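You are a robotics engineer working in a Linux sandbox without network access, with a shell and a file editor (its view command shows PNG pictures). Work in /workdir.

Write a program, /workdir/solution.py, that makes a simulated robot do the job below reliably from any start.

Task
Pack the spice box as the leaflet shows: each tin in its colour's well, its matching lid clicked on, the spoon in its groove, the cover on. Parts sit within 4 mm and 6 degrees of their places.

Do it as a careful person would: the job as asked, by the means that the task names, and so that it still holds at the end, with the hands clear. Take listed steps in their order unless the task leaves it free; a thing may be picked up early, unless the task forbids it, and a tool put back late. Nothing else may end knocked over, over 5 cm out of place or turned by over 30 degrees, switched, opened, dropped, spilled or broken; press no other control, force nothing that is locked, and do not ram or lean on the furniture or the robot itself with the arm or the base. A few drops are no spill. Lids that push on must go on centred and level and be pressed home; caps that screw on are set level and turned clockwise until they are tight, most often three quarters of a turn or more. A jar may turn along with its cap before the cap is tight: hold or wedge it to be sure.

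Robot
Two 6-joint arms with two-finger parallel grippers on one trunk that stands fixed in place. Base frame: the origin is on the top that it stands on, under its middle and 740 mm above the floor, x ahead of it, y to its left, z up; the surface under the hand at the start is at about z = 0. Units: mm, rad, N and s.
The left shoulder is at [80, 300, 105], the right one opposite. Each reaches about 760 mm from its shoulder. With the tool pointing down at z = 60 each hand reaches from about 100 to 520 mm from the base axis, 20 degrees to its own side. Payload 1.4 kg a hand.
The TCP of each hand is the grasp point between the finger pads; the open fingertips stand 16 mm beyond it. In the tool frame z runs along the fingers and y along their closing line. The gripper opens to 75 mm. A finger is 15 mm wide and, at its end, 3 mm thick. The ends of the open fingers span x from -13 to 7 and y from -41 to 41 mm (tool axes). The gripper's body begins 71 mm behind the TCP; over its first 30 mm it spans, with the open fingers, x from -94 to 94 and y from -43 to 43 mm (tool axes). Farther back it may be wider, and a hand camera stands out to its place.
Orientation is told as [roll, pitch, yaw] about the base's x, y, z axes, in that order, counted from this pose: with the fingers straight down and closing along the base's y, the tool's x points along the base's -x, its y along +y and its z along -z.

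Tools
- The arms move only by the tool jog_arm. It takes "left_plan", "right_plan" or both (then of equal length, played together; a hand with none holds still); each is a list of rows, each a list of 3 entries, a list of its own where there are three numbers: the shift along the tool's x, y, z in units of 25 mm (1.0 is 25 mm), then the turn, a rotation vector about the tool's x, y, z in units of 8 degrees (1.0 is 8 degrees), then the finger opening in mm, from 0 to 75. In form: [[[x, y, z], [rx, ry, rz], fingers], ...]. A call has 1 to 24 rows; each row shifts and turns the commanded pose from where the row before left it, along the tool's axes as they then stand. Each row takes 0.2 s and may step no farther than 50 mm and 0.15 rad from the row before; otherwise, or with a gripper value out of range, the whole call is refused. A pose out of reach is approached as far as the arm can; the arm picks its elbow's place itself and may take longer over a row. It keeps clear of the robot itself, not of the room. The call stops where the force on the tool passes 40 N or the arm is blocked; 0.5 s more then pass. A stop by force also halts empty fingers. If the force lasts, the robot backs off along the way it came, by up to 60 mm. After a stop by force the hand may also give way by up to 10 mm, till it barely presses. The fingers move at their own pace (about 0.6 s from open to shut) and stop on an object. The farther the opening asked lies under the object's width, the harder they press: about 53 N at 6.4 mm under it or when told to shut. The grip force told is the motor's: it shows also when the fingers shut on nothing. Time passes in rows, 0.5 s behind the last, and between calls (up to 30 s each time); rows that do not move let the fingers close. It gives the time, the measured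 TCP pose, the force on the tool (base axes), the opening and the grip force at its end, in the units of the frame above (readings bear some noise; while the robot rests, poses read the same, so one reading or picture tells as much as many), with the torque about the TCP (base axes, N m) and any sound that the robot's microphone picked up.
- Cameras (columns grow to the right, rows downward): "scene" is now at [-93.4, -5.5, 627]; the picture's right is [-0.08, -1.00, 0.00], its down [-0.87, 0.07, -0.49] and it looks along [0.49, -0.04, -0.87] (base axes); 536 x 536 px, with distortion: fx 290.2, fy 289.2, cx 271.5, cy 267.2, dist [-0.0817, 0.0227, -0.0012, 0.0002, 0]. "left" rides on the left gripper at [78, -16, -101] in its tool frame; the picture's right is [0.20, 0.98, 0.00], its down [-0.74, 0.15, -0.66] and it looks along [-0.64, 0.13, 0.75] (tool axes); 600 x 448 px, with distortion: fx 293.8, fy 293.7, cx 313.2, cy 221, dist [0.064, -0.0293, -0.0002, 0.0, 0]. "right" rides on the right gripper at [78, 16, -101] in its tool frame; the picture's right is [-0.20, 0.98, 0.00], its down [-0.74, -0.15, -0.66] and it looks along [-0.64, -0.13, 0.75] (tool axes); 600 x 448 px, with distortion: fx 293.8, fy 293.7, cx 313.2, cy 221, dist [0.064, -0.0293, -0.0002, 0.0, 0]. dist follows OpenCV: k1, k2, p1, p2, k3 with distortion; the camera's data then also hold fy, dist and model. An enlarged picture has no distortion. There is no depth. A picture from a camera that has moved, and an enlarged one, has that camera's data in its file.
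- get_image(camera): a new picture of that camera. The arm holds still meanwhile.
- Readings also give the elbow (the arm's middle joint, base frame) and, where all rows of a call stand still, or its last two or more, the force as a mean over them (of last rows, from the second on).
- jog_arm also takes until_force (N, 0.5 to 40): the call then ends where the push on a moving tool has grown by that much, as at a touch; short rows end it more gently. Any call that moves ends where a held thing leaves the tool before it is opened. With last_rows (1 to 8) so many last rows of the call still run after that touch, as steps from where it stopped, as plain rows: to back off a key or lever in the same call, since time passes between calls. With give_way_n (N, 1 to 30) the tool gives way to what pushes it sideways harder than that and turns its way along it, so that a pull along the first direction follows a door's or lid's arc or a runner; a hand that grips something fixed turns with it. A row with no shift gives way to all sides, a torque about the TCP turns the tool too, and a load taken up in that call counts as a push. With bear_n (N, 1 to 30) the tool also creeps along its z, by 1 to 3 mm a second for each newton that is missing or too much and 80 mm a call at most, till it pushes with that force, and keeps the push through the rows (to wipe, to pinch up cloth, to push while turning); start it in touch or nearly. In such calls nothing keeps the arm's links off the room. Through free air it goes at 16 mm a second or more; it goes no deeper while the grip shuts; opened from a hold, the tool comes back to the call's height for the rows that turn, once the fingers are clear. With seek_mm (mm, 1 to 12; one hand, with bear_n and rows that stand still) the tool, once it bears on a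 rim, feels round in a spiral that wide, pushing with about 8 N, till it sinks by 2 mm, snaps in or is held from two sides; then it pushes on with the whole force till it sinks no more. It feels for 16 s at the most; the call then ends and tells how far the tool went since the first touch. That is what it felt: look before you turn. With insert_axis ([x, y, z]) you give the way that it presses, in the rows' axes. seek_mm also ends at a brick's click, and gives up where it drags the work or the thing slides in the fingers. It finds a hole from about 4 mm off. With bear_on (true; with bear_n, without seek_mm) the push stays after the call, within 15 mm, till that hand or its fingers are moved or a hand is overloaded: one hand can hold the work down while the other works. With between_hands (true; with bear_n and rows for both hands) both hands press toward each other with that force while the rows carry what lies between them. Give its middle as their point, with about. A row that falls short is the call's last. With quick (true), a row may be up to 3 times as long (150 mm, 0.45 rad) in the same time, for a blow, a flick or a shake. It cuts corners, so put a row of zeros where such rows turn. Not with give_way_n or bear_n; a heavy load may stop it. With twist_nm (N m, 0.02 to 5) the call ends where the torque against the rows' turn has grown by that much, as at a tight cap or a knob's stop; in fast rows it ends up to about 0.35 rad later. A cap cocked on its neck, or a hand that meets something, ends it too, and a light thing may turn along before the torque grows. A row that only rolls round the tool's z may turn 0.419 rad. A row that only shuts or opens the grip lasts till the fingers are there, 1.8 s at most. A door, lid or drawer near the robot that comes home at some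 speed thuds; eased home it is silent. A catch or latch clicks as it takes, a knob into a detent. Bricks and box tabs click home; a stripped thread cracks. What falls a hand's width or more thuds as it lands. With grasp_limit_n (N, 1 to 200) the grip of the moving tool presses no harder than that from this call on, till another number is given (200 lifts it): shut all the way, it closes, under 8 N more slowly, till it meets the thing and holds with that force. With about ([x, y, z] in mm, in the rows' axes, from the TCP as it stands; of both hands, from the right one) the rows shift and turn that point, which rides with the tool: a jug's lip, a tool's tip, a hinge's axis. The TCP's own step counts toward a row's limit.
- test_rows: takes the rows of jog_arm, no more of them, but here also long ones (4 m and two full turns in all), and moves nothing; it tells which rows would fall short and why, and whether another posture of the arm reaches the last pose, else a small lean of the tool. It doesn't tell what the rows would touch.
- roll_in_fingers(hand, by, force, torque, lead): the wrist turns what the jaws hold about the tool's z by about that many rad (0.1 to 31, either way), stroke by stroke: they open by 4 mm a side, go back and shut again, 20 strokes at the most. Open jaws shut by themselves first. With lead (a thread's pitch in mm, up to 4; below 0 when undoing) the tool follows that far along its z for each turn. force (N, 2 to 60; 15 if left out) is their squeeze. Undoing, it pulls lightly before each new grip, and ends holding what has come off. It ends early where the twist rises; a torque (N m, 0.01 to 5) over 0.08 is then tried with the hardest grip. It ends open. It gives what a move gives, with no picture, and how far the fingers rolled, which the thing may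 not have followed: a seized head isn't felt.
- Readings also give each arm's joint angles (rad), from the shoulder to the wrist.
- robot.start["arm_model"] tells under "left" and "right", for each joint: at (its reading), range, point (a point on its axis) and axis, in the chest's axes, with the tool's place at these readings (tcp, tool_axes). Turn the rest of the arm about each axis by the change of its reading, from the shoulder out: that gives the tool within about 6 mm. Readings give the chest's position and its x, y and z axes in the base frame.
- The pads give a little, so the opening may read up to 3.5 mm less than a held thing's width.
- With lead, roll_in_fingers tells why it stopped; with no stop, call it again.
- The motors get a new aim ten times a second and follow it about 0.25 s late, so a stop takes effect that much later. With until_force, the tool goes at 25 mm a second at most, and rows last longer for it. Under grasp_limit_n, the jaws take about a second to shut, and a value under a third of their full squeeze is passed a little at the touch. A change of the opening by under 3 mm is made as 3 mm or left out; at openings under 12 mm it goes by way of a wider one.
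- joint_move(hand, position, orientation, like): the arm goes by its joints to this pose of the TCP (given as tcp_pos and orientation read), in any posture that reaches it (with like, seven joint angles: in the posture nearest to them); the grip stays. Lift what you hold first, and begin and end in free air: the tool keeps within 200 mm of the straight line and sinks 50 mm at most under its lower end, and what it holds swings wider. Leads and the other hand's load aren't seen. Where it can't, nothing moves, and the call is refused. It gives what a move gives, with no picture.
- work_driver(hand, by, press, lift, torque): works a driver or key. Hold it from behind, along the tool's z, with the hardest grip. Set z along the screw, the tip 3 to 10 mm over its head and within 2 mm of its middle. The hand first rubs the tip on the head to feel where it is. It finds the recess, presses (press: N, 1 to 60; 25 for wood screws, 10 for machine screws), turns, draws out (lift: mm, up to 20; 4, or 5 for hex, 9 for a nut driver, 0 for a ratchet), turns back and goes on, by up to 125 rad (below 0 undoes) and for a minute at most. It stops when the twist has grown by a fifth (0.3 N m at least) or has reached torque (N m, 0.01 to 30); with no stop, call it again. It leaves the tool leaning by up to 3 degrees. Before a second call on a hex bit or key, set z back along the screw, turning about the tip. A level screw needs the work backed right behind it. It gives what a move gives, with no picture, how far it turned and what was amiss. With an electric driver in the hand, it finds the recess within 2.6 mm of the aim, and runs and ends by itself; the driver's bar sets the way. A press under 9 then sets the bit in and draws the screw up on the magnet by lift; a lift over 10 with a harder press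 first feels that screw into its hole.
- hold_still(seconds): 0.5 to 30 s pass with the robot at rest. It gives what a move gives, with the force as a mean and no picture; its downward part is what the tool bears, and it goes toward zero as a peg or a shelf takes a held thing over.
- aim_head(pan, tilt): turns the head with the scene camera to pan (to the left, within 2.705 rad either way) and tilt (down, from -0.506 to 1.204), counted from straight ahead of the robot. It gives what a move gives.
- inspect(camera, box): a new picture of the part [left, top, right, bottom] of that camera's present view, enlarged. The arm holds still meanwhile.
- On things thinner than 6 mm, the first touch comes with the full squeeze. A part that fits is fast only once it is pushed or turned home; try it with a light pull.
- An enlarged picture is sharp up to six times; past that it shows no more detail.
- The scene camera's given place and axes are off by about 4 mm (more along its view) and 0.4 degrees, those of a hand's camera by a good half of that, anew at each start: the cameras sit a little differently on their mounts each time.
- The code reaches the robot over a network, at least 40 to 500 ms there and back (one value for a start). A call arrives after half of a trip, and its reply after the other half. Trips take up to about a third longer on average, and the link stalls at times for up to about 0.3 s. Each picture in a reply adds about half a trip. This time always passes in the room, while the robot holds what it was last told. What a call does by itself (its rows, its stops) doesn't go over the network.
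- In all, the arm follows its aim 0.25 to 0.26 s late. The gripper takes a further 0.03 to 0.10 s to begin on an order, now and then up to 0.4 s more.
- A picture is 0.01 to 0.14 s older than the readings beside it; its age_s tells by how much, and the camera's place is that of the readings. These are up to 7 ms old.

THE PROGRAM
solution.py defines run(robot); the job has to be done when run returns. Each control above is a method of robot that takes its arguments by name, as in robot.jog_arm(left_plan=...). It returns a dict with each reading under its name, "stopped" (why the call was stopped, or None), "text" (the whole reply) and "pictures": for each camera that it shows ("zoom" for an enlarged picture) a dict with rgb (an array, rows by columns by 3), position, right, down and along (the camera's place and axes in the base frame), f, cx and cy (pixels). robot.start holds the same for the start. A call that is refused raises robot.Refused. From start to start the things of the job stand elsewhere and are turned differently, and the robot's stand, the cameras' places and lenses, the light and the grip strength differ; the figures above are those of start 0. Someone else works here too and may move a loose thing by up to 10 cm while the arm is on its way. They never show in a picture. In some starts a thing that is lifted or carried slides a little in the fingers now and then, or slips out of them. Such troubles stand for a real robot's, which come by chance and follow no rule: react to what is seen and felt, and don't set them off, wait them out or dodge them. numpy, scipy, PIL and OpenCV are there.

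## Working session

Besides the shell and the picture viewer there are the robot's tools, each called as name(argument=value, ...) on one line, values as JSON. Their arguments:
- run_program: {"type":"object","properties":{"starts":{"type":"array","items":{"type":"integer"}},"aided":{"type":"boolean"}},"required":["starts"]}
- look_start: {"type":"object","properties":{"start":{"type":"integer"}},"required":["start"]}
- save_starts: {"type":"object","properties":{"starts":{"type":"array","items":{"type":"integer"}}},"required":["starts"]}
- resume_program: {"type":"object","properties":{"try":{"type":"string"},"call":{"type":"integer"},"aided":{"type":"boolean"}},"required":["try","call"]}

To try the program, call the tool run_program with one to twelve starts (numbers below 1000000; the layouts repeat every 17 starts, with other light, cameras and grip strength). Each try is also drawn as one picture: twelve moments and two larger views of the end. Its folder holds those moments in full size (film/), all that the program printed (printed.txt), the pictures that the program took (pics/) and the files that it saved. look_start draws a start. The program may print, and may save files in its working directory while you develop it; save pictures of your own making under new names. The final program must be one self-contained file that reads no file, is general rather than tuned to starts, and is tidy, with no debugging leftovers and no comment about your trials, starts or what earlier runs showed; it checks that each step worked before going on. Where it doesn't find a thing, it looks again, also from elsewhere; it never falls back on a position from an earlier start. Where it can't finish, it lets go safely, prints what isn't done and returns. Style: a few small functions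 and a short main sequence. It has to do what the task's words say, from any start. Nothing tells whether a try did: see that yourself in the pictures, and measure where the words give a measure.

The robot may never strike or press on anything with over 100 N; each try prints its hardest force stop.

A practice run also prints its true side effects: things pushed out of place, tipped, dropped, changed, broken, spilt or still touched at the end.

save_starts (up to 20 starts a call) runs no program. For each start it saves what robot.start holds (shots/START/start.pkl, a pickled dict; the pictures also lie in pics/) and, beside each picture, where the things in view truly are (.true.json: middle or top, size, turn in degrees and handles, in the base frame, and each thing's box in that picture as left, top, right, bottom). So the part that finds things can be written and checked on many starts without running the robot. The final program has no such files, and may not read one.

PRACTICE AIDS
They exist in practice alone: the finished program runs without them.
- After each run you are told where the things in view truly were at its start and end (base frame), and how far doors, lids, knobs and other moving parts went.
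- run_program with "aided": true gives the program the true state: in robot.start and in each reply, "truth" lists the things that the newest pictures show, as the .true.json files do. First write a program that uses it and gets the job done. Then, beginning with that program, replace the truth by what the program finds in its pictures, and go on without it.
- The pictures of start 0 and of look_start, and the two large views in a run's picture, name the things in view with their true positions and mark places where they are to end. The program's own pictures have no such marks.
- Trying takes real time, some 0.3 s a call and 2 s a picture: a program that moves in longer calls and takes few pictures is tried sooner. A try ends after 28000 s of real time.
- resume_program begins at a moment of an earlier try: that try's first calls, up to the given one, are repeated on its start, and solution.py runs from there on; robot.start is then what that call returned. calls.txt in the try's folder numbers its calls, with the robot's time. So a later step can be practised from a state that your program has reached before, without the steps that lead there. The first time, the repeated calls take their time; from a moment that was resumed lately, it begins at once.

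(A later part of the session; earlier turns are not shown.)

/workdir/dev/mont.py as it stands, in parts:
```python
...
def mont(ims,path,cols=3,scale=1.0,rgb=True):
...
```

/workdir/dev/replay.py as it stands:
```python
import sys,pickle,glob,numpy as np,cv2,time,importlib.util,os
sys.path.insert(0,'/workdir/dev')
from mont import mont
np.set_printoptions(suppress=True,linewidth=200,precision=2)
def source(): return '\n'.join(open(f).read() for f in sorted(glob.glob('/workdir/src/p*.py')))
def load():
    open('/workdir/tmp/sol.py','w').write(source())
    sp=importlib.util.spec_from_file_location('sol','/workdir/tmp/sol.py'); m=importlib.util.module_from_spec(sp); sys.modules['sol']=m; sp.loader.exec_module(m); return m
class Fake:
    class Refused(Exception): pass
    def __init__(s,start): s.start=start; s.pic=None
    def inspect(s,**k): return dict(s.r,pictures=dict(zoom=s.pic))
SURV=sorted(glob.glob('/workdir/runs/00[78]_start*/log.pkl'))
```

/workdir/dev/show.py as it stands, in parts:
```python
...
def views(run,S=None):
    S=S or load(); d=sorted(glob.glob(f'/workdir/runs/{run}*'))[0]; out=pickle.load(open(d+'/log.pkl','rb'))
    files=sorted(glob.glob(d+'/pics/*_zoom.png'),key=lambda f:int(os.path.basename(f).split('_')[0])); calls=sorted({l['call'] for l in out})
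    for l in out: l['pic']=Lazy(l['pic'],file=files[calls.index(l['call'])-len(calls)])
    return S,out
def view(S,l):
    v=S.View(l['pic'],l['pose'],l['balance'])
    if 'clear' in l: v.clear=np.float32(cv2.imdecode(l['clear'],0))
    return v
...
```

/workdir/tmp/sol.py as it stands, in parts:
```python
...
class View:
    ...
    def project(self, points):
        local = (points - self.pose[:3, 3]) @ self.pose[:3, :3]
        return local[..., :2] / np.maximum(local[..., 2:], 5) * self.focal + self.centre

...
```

run_program(starts=[3,11])

```text
start 3: the program ran to its end; ended at 418 s after 286 calls; force stops 0; side effects: none; picture: runs/014_start3/film.png
truly, at the start (base frame, mm): spice box middle [396.0, 108.0, 14.0], turned -89.0 degrees; yellow turmeric tin middle [347.0, 273.0, 20.0], turned -90.0 degrees; black pepper tin middle [340.0, -391.0, 20.0], turned -85.0 degrees; red chilli tin middle [442.0, 385.0, 20.0], turned -114.0 degrees; green fennel tin middle [228.0, 280.0, 20.0], turned -110.0 degrees; white salt tin middle [407.0, -388.0, 20.0], turned -93.0 degrees; brown cumin tin middle [359.0, 370.0, 20.0], turned -103.0 degrees; orange sambar tin middle [218.0, -366.0, 20.0], turned -99.0 degrees; purple mustard tin middle [442.0, 290.0, 20.0], turned -76.0 degrees; blue dal tin middle [241.0, 380.0, 20.0], turned -99.0 degrees; spice spoon middle [560.0, 170.0, 10.0], turned -76.0 degrees; spice box cover middle [399.0, -238.0, 40.0], turned -88.0 degrees; yellow tin lid middle [184.0, 207.0, 12.0], turned 12.0 degrees; black tin lid middle [491.0, -72.0, 12.0], turned 22.0 degrees; red tin lid middle [512.0, 273.0, 12.0], turned 0.0 degrees; green tin lid middle [102.0, -107.0, 12.0], turned 34.0 degrees
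truly, at the end (base frame, mm): spice box middle [396.0, 108.0, 14.0], turned -89.0 degrees; yellow turmeric tin middle [347.0, 273.0, 20.0], turned -90.0 degrees; black pepper tin middle [340.0, -391.0, 20.0], turned -85.0 degrees; red chilli tin middle [474.0, 51.0, 28.0], turned -152.0 degrees; green fennel tin middle [228.0, 280.0, 20.0], turned -110.0 degrees; white salt tin middle [407.0, -388.0, 20.0], turned -93.0 degrees; brown cumin tin middle [359.0, 370.0, 20.0], turned -103.0 degrees; orange sambar tin middle [218.0, -366.0, 20.0], turned -99.0 degrees; purple mustard tin middle [442.0, 290.0, 20.0], turned -76.0 degrees; blue dal tin middle [241.0, 380.0, 20.0], turned -99.0 degrees; spice spoon middle [560.0, 170.0, 10.0], turned -76.0 degrees; spice box cover middle [399.0, -238.0, 40.0], turned -88.0 degrees; yellow tin lid middle [184.0, 207.0, 12.0], turned 12.0 degrees; black tin lid middle [491.0, -72.0, 12.0], turned 22.0 degrees; red tin lid middle [512.0, 273.0, 12.0], turned 0.0 degrees; green tin lid middle [102.0, -107.0, 12.0], turned 34.0 degrees
the black tin is not where it was
the black tin is not where it was
the black tin is not where it was
the black tin is not where it was
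the black tin is not where it was
the black tin is not where it was
Not packed: black tin, yellow tin, red lid, black lid, yellow lid, brown tin, white tin, green tin, brown lid, white lid, green lid, blue tin, purple tin, orange tin, blue lid, purple lid, orange lid, spoon, cover

start 11: the program ran to its end; ended at 329 s after 302 calls; force stops 0; side effects: none; picture: runs/014_start11/film.png
truly, at the start (base frame, mm): spice box middle [389.0, 104.0, 14.0], turned -90.0 degrees; yellow turmeric tin middle [357.0, 271.0, 20.0], turned -77.0 degrees; black pepper tin middle [339.0, -404.0, 20.0], turned -96.0 degrees; red chilli tin middle [432.0, 363.0, 20.0], turned -113.0 degrees; green fennel tin middle [234.0, 276.0, 20.0], turned -67.0 degrees; white salt tin middle [404.0, -397.0, 20.0], turned -87.0 degrees; brown cumin tin middle [341.0, 383.0, 20.0], turned -100.0 degrees; orange sambar tin middle [159.0, -267.0, 20.0], turned -119.0 degrees; purple mustard tin middle [424.0, 259.0, 20.0], turned -101.0 degrees; blue dal tin middle [259.0, 378.0, 20.0], turned -78.0 degrees; spice spoon middle [593.0, 173.0, 10.0], turned -104.0 degrees; spice box cover middle [408.0, -248.0, 40.0], turned -91.0 degrees; yellow tin lid middle [217.0, 177.0, 12.0], turned 0.0 degrees; black tin lid middle [454.0, -53.0, 12.0], turned -26.0 degrees; red tin lid middle [504.0, 267.0, 12.0], turned -5.0 degrees; green tin lid middle [121.0, -66.0, 12.0], turned -23.0 degrees
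truly, at the end (base frame, mm): spice box middle [390.0, 104.0, 14.0], turned -90.0 degrees; yellow turmeric tin middle [468.0, 164.0, 28.0], turned -123.0 degrees; black pepper tin middle [467.0, 103.0, 28.0], turned -33.0 degrees; red chilli tin middle [468.0, 43.0, 28.0], turned -156.0 degrees; green fennel tin middle [234.0, 276.0, 20.0], turned -67.0 degrees; white salt tin middle [206.0, -21.0, 20.0], turned -108.0 degrees; brown cumin tin middle [407.0, 43.0, 28.0], turned -140.0 degrees; orange sambar tin middle [159.0, -267.0, 20.0], turned -119.0 degrees; purple mustard tin middle [424.0, 259.0, 20.0], turned -101.0 degrees; blue dal tin middle [259.0, 378.0, 20.0], turned -78.0 degrees; spice spoon middle [593.0, 173.0, 10.0], turned -104.0 degrees; spice box cover middle [408.0, -248.0, 40.0], turned -91.0 degrees; yellow tin lid middle [468.0, 164.0, 53.0], turned 12.0 degrees; black tin lid middle [467.0, 103.0, 53.0], turned -13.0 degrees; red tin lid middle [468.0, 43.0, 53.0], turned -30.0 degrees; green tin lid middle [121.0, -66.0, 12.0], turned -23.0 degrees
the white tin is not where it was
the white tin is not where it was
the white tin does not go in
the white tin is not where it was
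the white tin is not where it was
Not packed: white tin, green tin, brown lid, white lid, green lid, blue tin, purple tin, orange tin, blue lid, purple lid, orange lid, spoon, cover
```

```bash
cd /workdir && grep -v "move . travel" runs/014_start11/out.txt | sed -n '/advance white tin/,$p' | head -75 | cut -c1-200; grep -A8 "advance black tin" runs/014_start3/out.txt | head -12 | cut -c1-200
```

```text
 253.3 #228 == advance white tin [ 382.6 -397.9   -4.5]
 257.3 #230   pick right white tin [ 381.8 -402.3   37.7] yaw 81 lean 20 roll -0
 261.1 #232    spot white tin[ 387 -404   -6]
 262.3 #233       move r pick [ 386.4 -408.    56.4] err [0.9 0.3 0.9] [-0.2 -0.3 -0.2] F [0.3, 0.5, 1.4] w 64.20
 262.3 #234       fit pick white tin v88 0.41/43 sc0.35 d [ 0.1 -0.1  2.1] [ 0.1 -0.1 -0.1] at [ 387.3 -403.8   -3.7]
 263.5 #235       move r pick [ 386.5 -408.1   38.5] err [ 0.9 -0.2  0.2] [-0.2 -0.3 -0.2] F [0.1, 0.6, 0.0] w 64.20
 263.5 #236       fit pick white tin v89 0.42/44 sc0.40 d [ 0.3  0.1 -0.3] [-0.  0.  0.] at [ 387.6 -403.7   -4. ]
 266.2 #238       move r pick [ 387.6 -408.3   62.3] err [ 0.9  0.7 -3.7] [0.1 0.5 0.1] F [0.1, 0.3, -2.0] w 42.20
 266.2 #239       fit look_at_load white tin v90 0.39/31 sc0.24 d [-1.7 -0.5  1.9] [ 2.5  1.  -0.4] at [ 387.2 -403.8   18.3]
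 266.2 #239   set_down white tin [200.  -40.   -5.7]
 270.9 #242       fit look_at_load white tin v91 0.40/32 sc0.30 d [ 0.1  0.3 -1.1] [0.2 0.4 0.2] at [198.9 -39.9  35. ]
 272.4 #243       move r set_down [198.  -42.1  43.9] err [-0.3 -0.8  0.1] [-0.4  0.3 -0.1] F [0.8, 0.2, -0.8] w 42.20
 273.6 #244       move r set_down [198.  -42.1  32.9] err [1.7 2.1 6.1] [ 0.3 -0.4  0. ] F [0.4, -1.2, 4.3] w 42.20
 273.6 #244   let_go yaw 60 lean 18 roll -2 in box [-191.1 -133.6   -5.6] F [0.4, -1.2, 4.3]
 277.2 #246       move r let_go [200.3 -40.1  84.4] err [1.1 0.4 0.7] [-0.1 -0.  -0. ] F [0.0, -0.7, -1.3] w 54.20
 277.2 #246 == advance white tin [200.  -40.   -5.7]
 280.7 #248   pick left white tin [198.5 -35.8  36.5] yaw -71 lean 20 roll -0
 284.9 #250    spot white tin[202 -37 -12]
 286.4 #251       move l pick [200.8 -32.7  50.5] err [1.3 0.3 0.4] [-0.3 -0.2 -0. ] F [0.1, -0.5, 1.0] w 63.50
 286.4 #252       fit pick white tin v93 0.22/23 sc0.40 d [ 2.  -1.9 -1.2] [ 0.   0.  -0.1] at [204.2 -38.8 -12.9]
 286.4 #252 TROUBLE the white tin is not where it was
 286.4 #252 == advance white tin [202.2 -36.9 -11.7]
 286.4 #253   pick left white tin [200.7 -32.7  30.5] yaw -70 lean 20 roll -0
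 288.0 #255    spot white tin[203 -38 -12]
 289.2 #256       move l pick [201.9 -33.8  50.1] err [ 0.4  0.4 -0.1] [-0.2 -0.   0.1] F [0.2, -0.6, 0.3] w 63.50
 289.2 #257       fit pick white tin v95 0.28/29 sc0.31 d [-0.5  1.5  2.1] [ 0.   0.1 -0.1] at [202.8 -36.5 -10. ]
 290.4 #258       move l pick [201.3 -32.3  32.2] err [-0.7  0.2  0.1] [-0.2  0.1 -0.1] F [0.3, 0.1, -0.2] w 63.50
 290.4 #259       fit pick white tin v96 0.22/23 sc0.32 d [ 1.  -2.8 -1.9] [-0.  0.  0.] at [203.9 -39.3 -12. ]
 290.4 #259 TROUBLE the white tin is not where it was
 290.4 #259 == advance white tin [202.8 -36.5 -10. ]
 290.4 #260   pick left white tin [201.5 -32.4  32.2] yaw -71 lean 20 roll -0
 292.1 #262    spot white tin[205 -37 -13]
 293.3 #263       move l pick [203.4 -33.2  49.4] err [-0.5  0.7 -0.7] [0.1 0.1 0.1] F [-0.4, 0.3, 0.2] w 63.50
 293.3 #264       fit pick white tin v98 0.38/39 sc0.43 d [ 1.6 -3.  -3.6] [ 0.1 -0.   0. ] at [206.3 -40.4 -16.4]
 294.5 #265       move l pick [205.  -36.3  25.8] err [-0.3 -1.   0.8] [0.1 0.1 0.1] F [0.5, 0.3, 1.1] w 63.50
 294.5 #266       fit pick white tin v99 0.27/28 sc0.32 d [-0.1 -0.4  1.6] [ 0.  -0.1  0.2] at [206.2 -40.8 -14.8]
 297.4 #268       move l pick [204.3 -36.3  49.9] err [ 0.1  0.1 -1.7] [ 0.3  0.1 -0.1] F [0.9, 0.2, -1.4] w 42.00
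 297.4 #269       fit look_at_load white tin v100 0.18/14 sc0.18 d [ 1.8 -0.7  0.3] [ 0.5 -3.8 -0.1] at [207.3 -40.7   6.3]
 297.4 #269   seat white tin
 300.7 #272       fit look_at_load white tin v101 0.18/15 sc0.36 d [ 1.1  0.7 -0.9] [2.2 3.  0. ] at [396.   95.5  46.2]
 300.7 #272       fit find_box_again box v101 0.51/100 sc0.24 d [0.8 0.9 0.2] [-0.2  0.2  0.5] at [378.7  94.3  -4.7]
 301.9 #273       move l seat [389.   98.9  81.5] err [-0.6  0.7 -2.3] [0.4 0.3 0.2] F [0.5, -0.7, 0.2] w 42.00
 301.9 #274       fit look_at_load white tin v102 0.33/28 sc0.42 d [1.4 2.1 0.6] [ 2.9  0.7 -0. ] at [396.3  97.3  36.5]
 301.9 #274       fit find_box_again box v102 0.52/107 sc0.24 d [-0.   0.5  1.1] [-0.2  0.2  0. ] at [378.7  94.8  -3.7]
 303.1 #275       move l seat [386.9  99.3  73.1] err [-0.2 -0.4 -0.2] [ 0.1  0.2 -0.2] F [1.3, -0.8, -0.3] w 42.00
 303.1 #276       fit look_at_load white tin v103 0.33/28 sc0.39 d [0.2 1.4 0.8] [ 2.  -2.1  0.1] at [395.6  95.8  30.8]
 303.1 #276       fit find_box_again box v103 0.56/119 sc0.25 d [ 0.1 -0.4 -0.9] [-0.5  0.5 -0.3] at [378.8  94.5  -4.6]
 304.2 #277       move l seat [388.   98.9  70.8] err [-0.9  0.4 -0.3] [0.4 0.1 0.1] F [-1.8, 1.1, -1.0] w 42.00
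 304.2 #278       fit look_at_load white tin v104 0.30/26 sc0.40 d [0.  0.1 0.4] [ 0.7 -1.5 -0.1] at [394.9  95.   28.5]
 304.2 #278       fit find_box_again box v104 0.58/123 sc0.26 d [-0.3  0.1 -0.3] [-0.4  0.6 -0. ] at [378.5  94.5  -4.9]
 306.8 #279       move l seat [388.2  99.3  41.5] err [-1.  -0.4 11.3] [ 0.1 -0.4 -0.2] F [-1.9, 0.7, 9.1] w 42.00
 306.8 #279 TROUBLE the white tin does not go in
 307.8 #280       move l recover [387.2  98.9  77.9] err [-0.9  0.6  0.5] [ 0.   0.1 -0. ] F [1.4, -0.4, -0.7] w 42.00
 307.8 #280   set_down white tin [200.  -40.   -5.7]
 310.7 #283       fit look_at_load white tin v105 0.21/18 sc0.18 d [-1.6 -0.4  0.2] [0.1 2.5 0. ] at [197.2 -41.4  40.4]
 312.1 #284       move l set_down [195.7 -31.5  44.9] err [-0.5  0.6 -0.8] [0.1 0.3 0.2] F [-0.2, 0.3, 0.7] w 42.00
 313.3 #285       move l set_down [195.7 -31.5  33.9] err [-0.6  0.9 -1.3] [ 0.2  0.2 -0. ] F [-1.0, 0.5, -0.5] w 42.00
 313.3 #285   let_go yaw -68 lean 25 roll -8 in box [-194.5 -135.7  -13.1] F [-1.0, 0.5, -0.5]
 316.1 #287       move l let_go [195.2 -30.4  77.2] err [ 1.5 -1.   2.3] [-0.6 -0.3 -0. ] F [-0.2, 1.0, -1.1] w 54.00
 316.1 #287 == advance white tin [200.  -40.   -5.7]
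 316.1 #288   pick left white tin [198.5 -35.8  36.5] yaw -71 lean 20 roll -0
 317.8 #290    spot white tin[194 -33 -12]
 319.2 #291       move l pick [192.6 -29.   50. ] err [ 1.1 -0.4  0.4] [-0.5 -0.2 -0.2] F [0.4, -1.2, 0.8] w 64.00
 319.2 #292       fit pick white tin v107 0.29/30 sc0.36 d [ 0.8 -1.7 -0.7] [-0.   0.  -0.1] at [194.9 -34.9 -13. ]
 320.5 #293       move l pick [193.5 -30.8  29.2] err [-0.1 -1.6  2. ] [-0.2  0.1  0.1] F [-0.3, 0.8, 0.5] w 64.00
 320.5 #294       fit pick white tin v108 0.30/31 sc0.33 d [ 1.5 -3.  -1.5] [ 0.   0.1 -0. ] at [196.4 -37.9 -14.5]
 321.5 #295       move l pick [194.9 -33.7  27.8] err [ 1.5 -0.4  0.7] [ 0.1  0.1 -0.1] F [-1.2, 1.1, 0.2] w 64.00
 321.5 #296       fit pick white tin v109 0.19/20 sc0.27 d [0.3 0.3 0.3] [ 0. -0. -0.] at [196.6 -37.6 -14.2]
 321.5 #296 TROUBLE the white tin is not where it was
 321.5 #296 == advance white tin [196.4 -37.9 -14.5]
 321.5 #297   pick left white tin [194.5 -34.   27.8] yaw -63 lean 20 roll -0
 323.3 #299    spot white tin[197 -34 -14]
 324.5 #300       move l pick [195.1 -30.   48.5] err [-0.8 -1.8  2.4] [-0.4 -0.  -0.2] F [-0.2, 0.1, 0.9] w 64.00
 324.5 #301       fit pick white tin v111 0.24/25 sc0.47 d [ 1.3 -0.8 -0.9] [ 0.   0.1 -0. ] at [198.3 -34.8 -14.6]
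 324.5 #301 TROUBLE the white tin is not where it was
  97.0 #66 == advance black tin [ 329.7 -379.7   -3.9]
 101.0 #67       move l travel [300. 330. 200.] err [-2.7 -2.1  2.2] [-0.  -0.4 -0.5] F [0.3, -0.2, 0.4] w 54.20
 101.0 #68   pick right black tin [ 329.6 -375.3   38.3] yaw -88 lean 20 roll -0
 104.8 #69       move r travel [ 329.6 -375.3   83.3] err [-0.5 -0.4  0.7] [-0.1  0.2  0.1] F [0.0, -0.8, 0.7] w 63.90
 104.8 #70    spot black tinNone
 104.8 #70 TROUBLE the black tin is not where it was
 104.8 #70 == advance black tin None
 104.8 #70   SEARCH black tin
 108.6 #71       move r travel [ 300. -310.  200.] err [ 1.1 -0.2 -0.7] [ 0.1 -0.1 -0.1] F [-0.3, 0.2, -0.9] w 63.90
 111.9 #72       move l travel [170. 130. 180.] err [0.  0.9 2.1] [-0.2 -0.2  0.5] F [0.7, -0.4, 1.4] w 75.00
 114.2 #74       move l travel [100. 140. 140.] err [-0.8 -0.1  1.2] [-0.3 -0.  -0.1] F [1.3, -1.0, 0.6] w 75.00
 117.0 #76       move l travel [330. 200. 170.] err [2.9 0.7 1.8] [ 0.2 -0.9  0.1] F [-1.6, 0.6, 0.2] w 75.00
```

```bash
cd /workdir && python dev/show.py 014_start11 89 90 92 95 96 100 103 104 014_start3 t104.8
```

```text
(no output)
```

View /workdir/tmp/a.png

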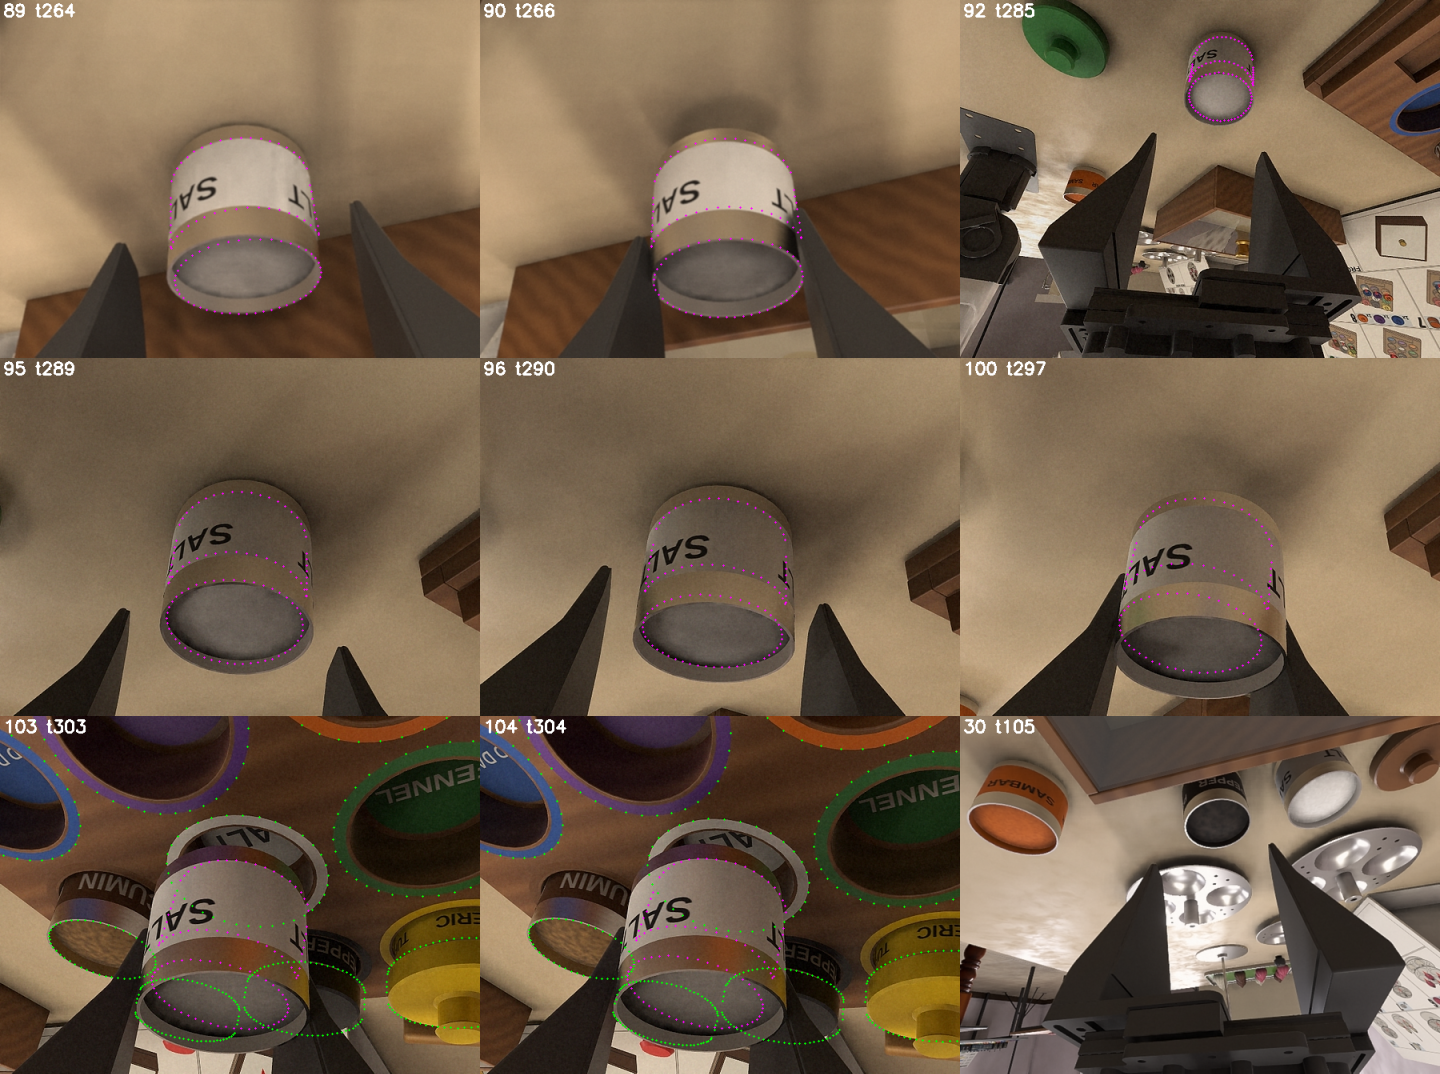

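```bash
cd /workdir && grep -E "look_at_load|confirm" runs/014_start11/out.txt | awk '{print $5,$6,$7,$8}' | head -42 | tr '\n' ';'; cat > tmp/c.py <<'E'
import sys; sys.path.insert(0,'dev')
from show import *
S=load(); ims=[]
for a in sys.argv[1:]:
    if '_' in a: L=views(a,S)[1]; continue
    l=L[int(a)]; f=l['fits'][0 if l['fits'][0]['name']!='box' else -1]; v=view(S,l); u=v.project(f['pose'][:3,3]+[0,0,20 if 'tin' in f['name'] else 8])
    ims.append(cv2.resize(cv2.getRectSubPix(l['pic']['rgb'],(270,270),tuple(map(float,u))),None,fx=2,fy=2,interpolation=cv2.INTER_CUBIC))
mont(ims,'tmp/a.png',3,1)
E
python tmp/c.py 014_start11 23 24 39 47 82 57
```

```text
red tin v24 0.80/63;red tin v25 0.84/66;red tin v26 0.72/57;red tin v27 0.75/59;red tin v28 1.00/48;black tin v32 0.69/55;black tin v33 0.75/60;black tin v37 0.80/66;black tin v38 0.90/75;black tin v39 0.86/71;black tin v40 0.84/70;black tin v41 1.00/48;yellow tin v45 0.66/54;yellow tin v46 0.75/61;yellow tin v47 0.73/59;yellow tin v48 0.70/56;yellow tin v49 0.70/56;yellow tin v50 1.00/48;red lid v54 0.84/51;red lid v55 0.72/44;red lid v56 0.61/37;red lid v57 0.62/38;red lid v58 0.62/38;red lid v59 0.37/22;black lid v63 0.77/47;black lid v64 0.70/43;black lid v65 0.43/26;black lid v66 0.74/45;black lid v67 0.74/45;black lid v68 0.47/33;yellow lid v72 0.78/47;yellow lid v73 0.70/42;yellow lid v74 0.43/26;yellow lid v75 0.45/27;yellow lid v76 0.38/23;yellow lid v77 0.51/36;brown tin v81 0.86/70;brown tin v82 0.85/69;brown tin v83 0.77/62;brown tin v84 0.72/58;brown tin v85 0.68/54;brown tin v86 0.94/45;
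```

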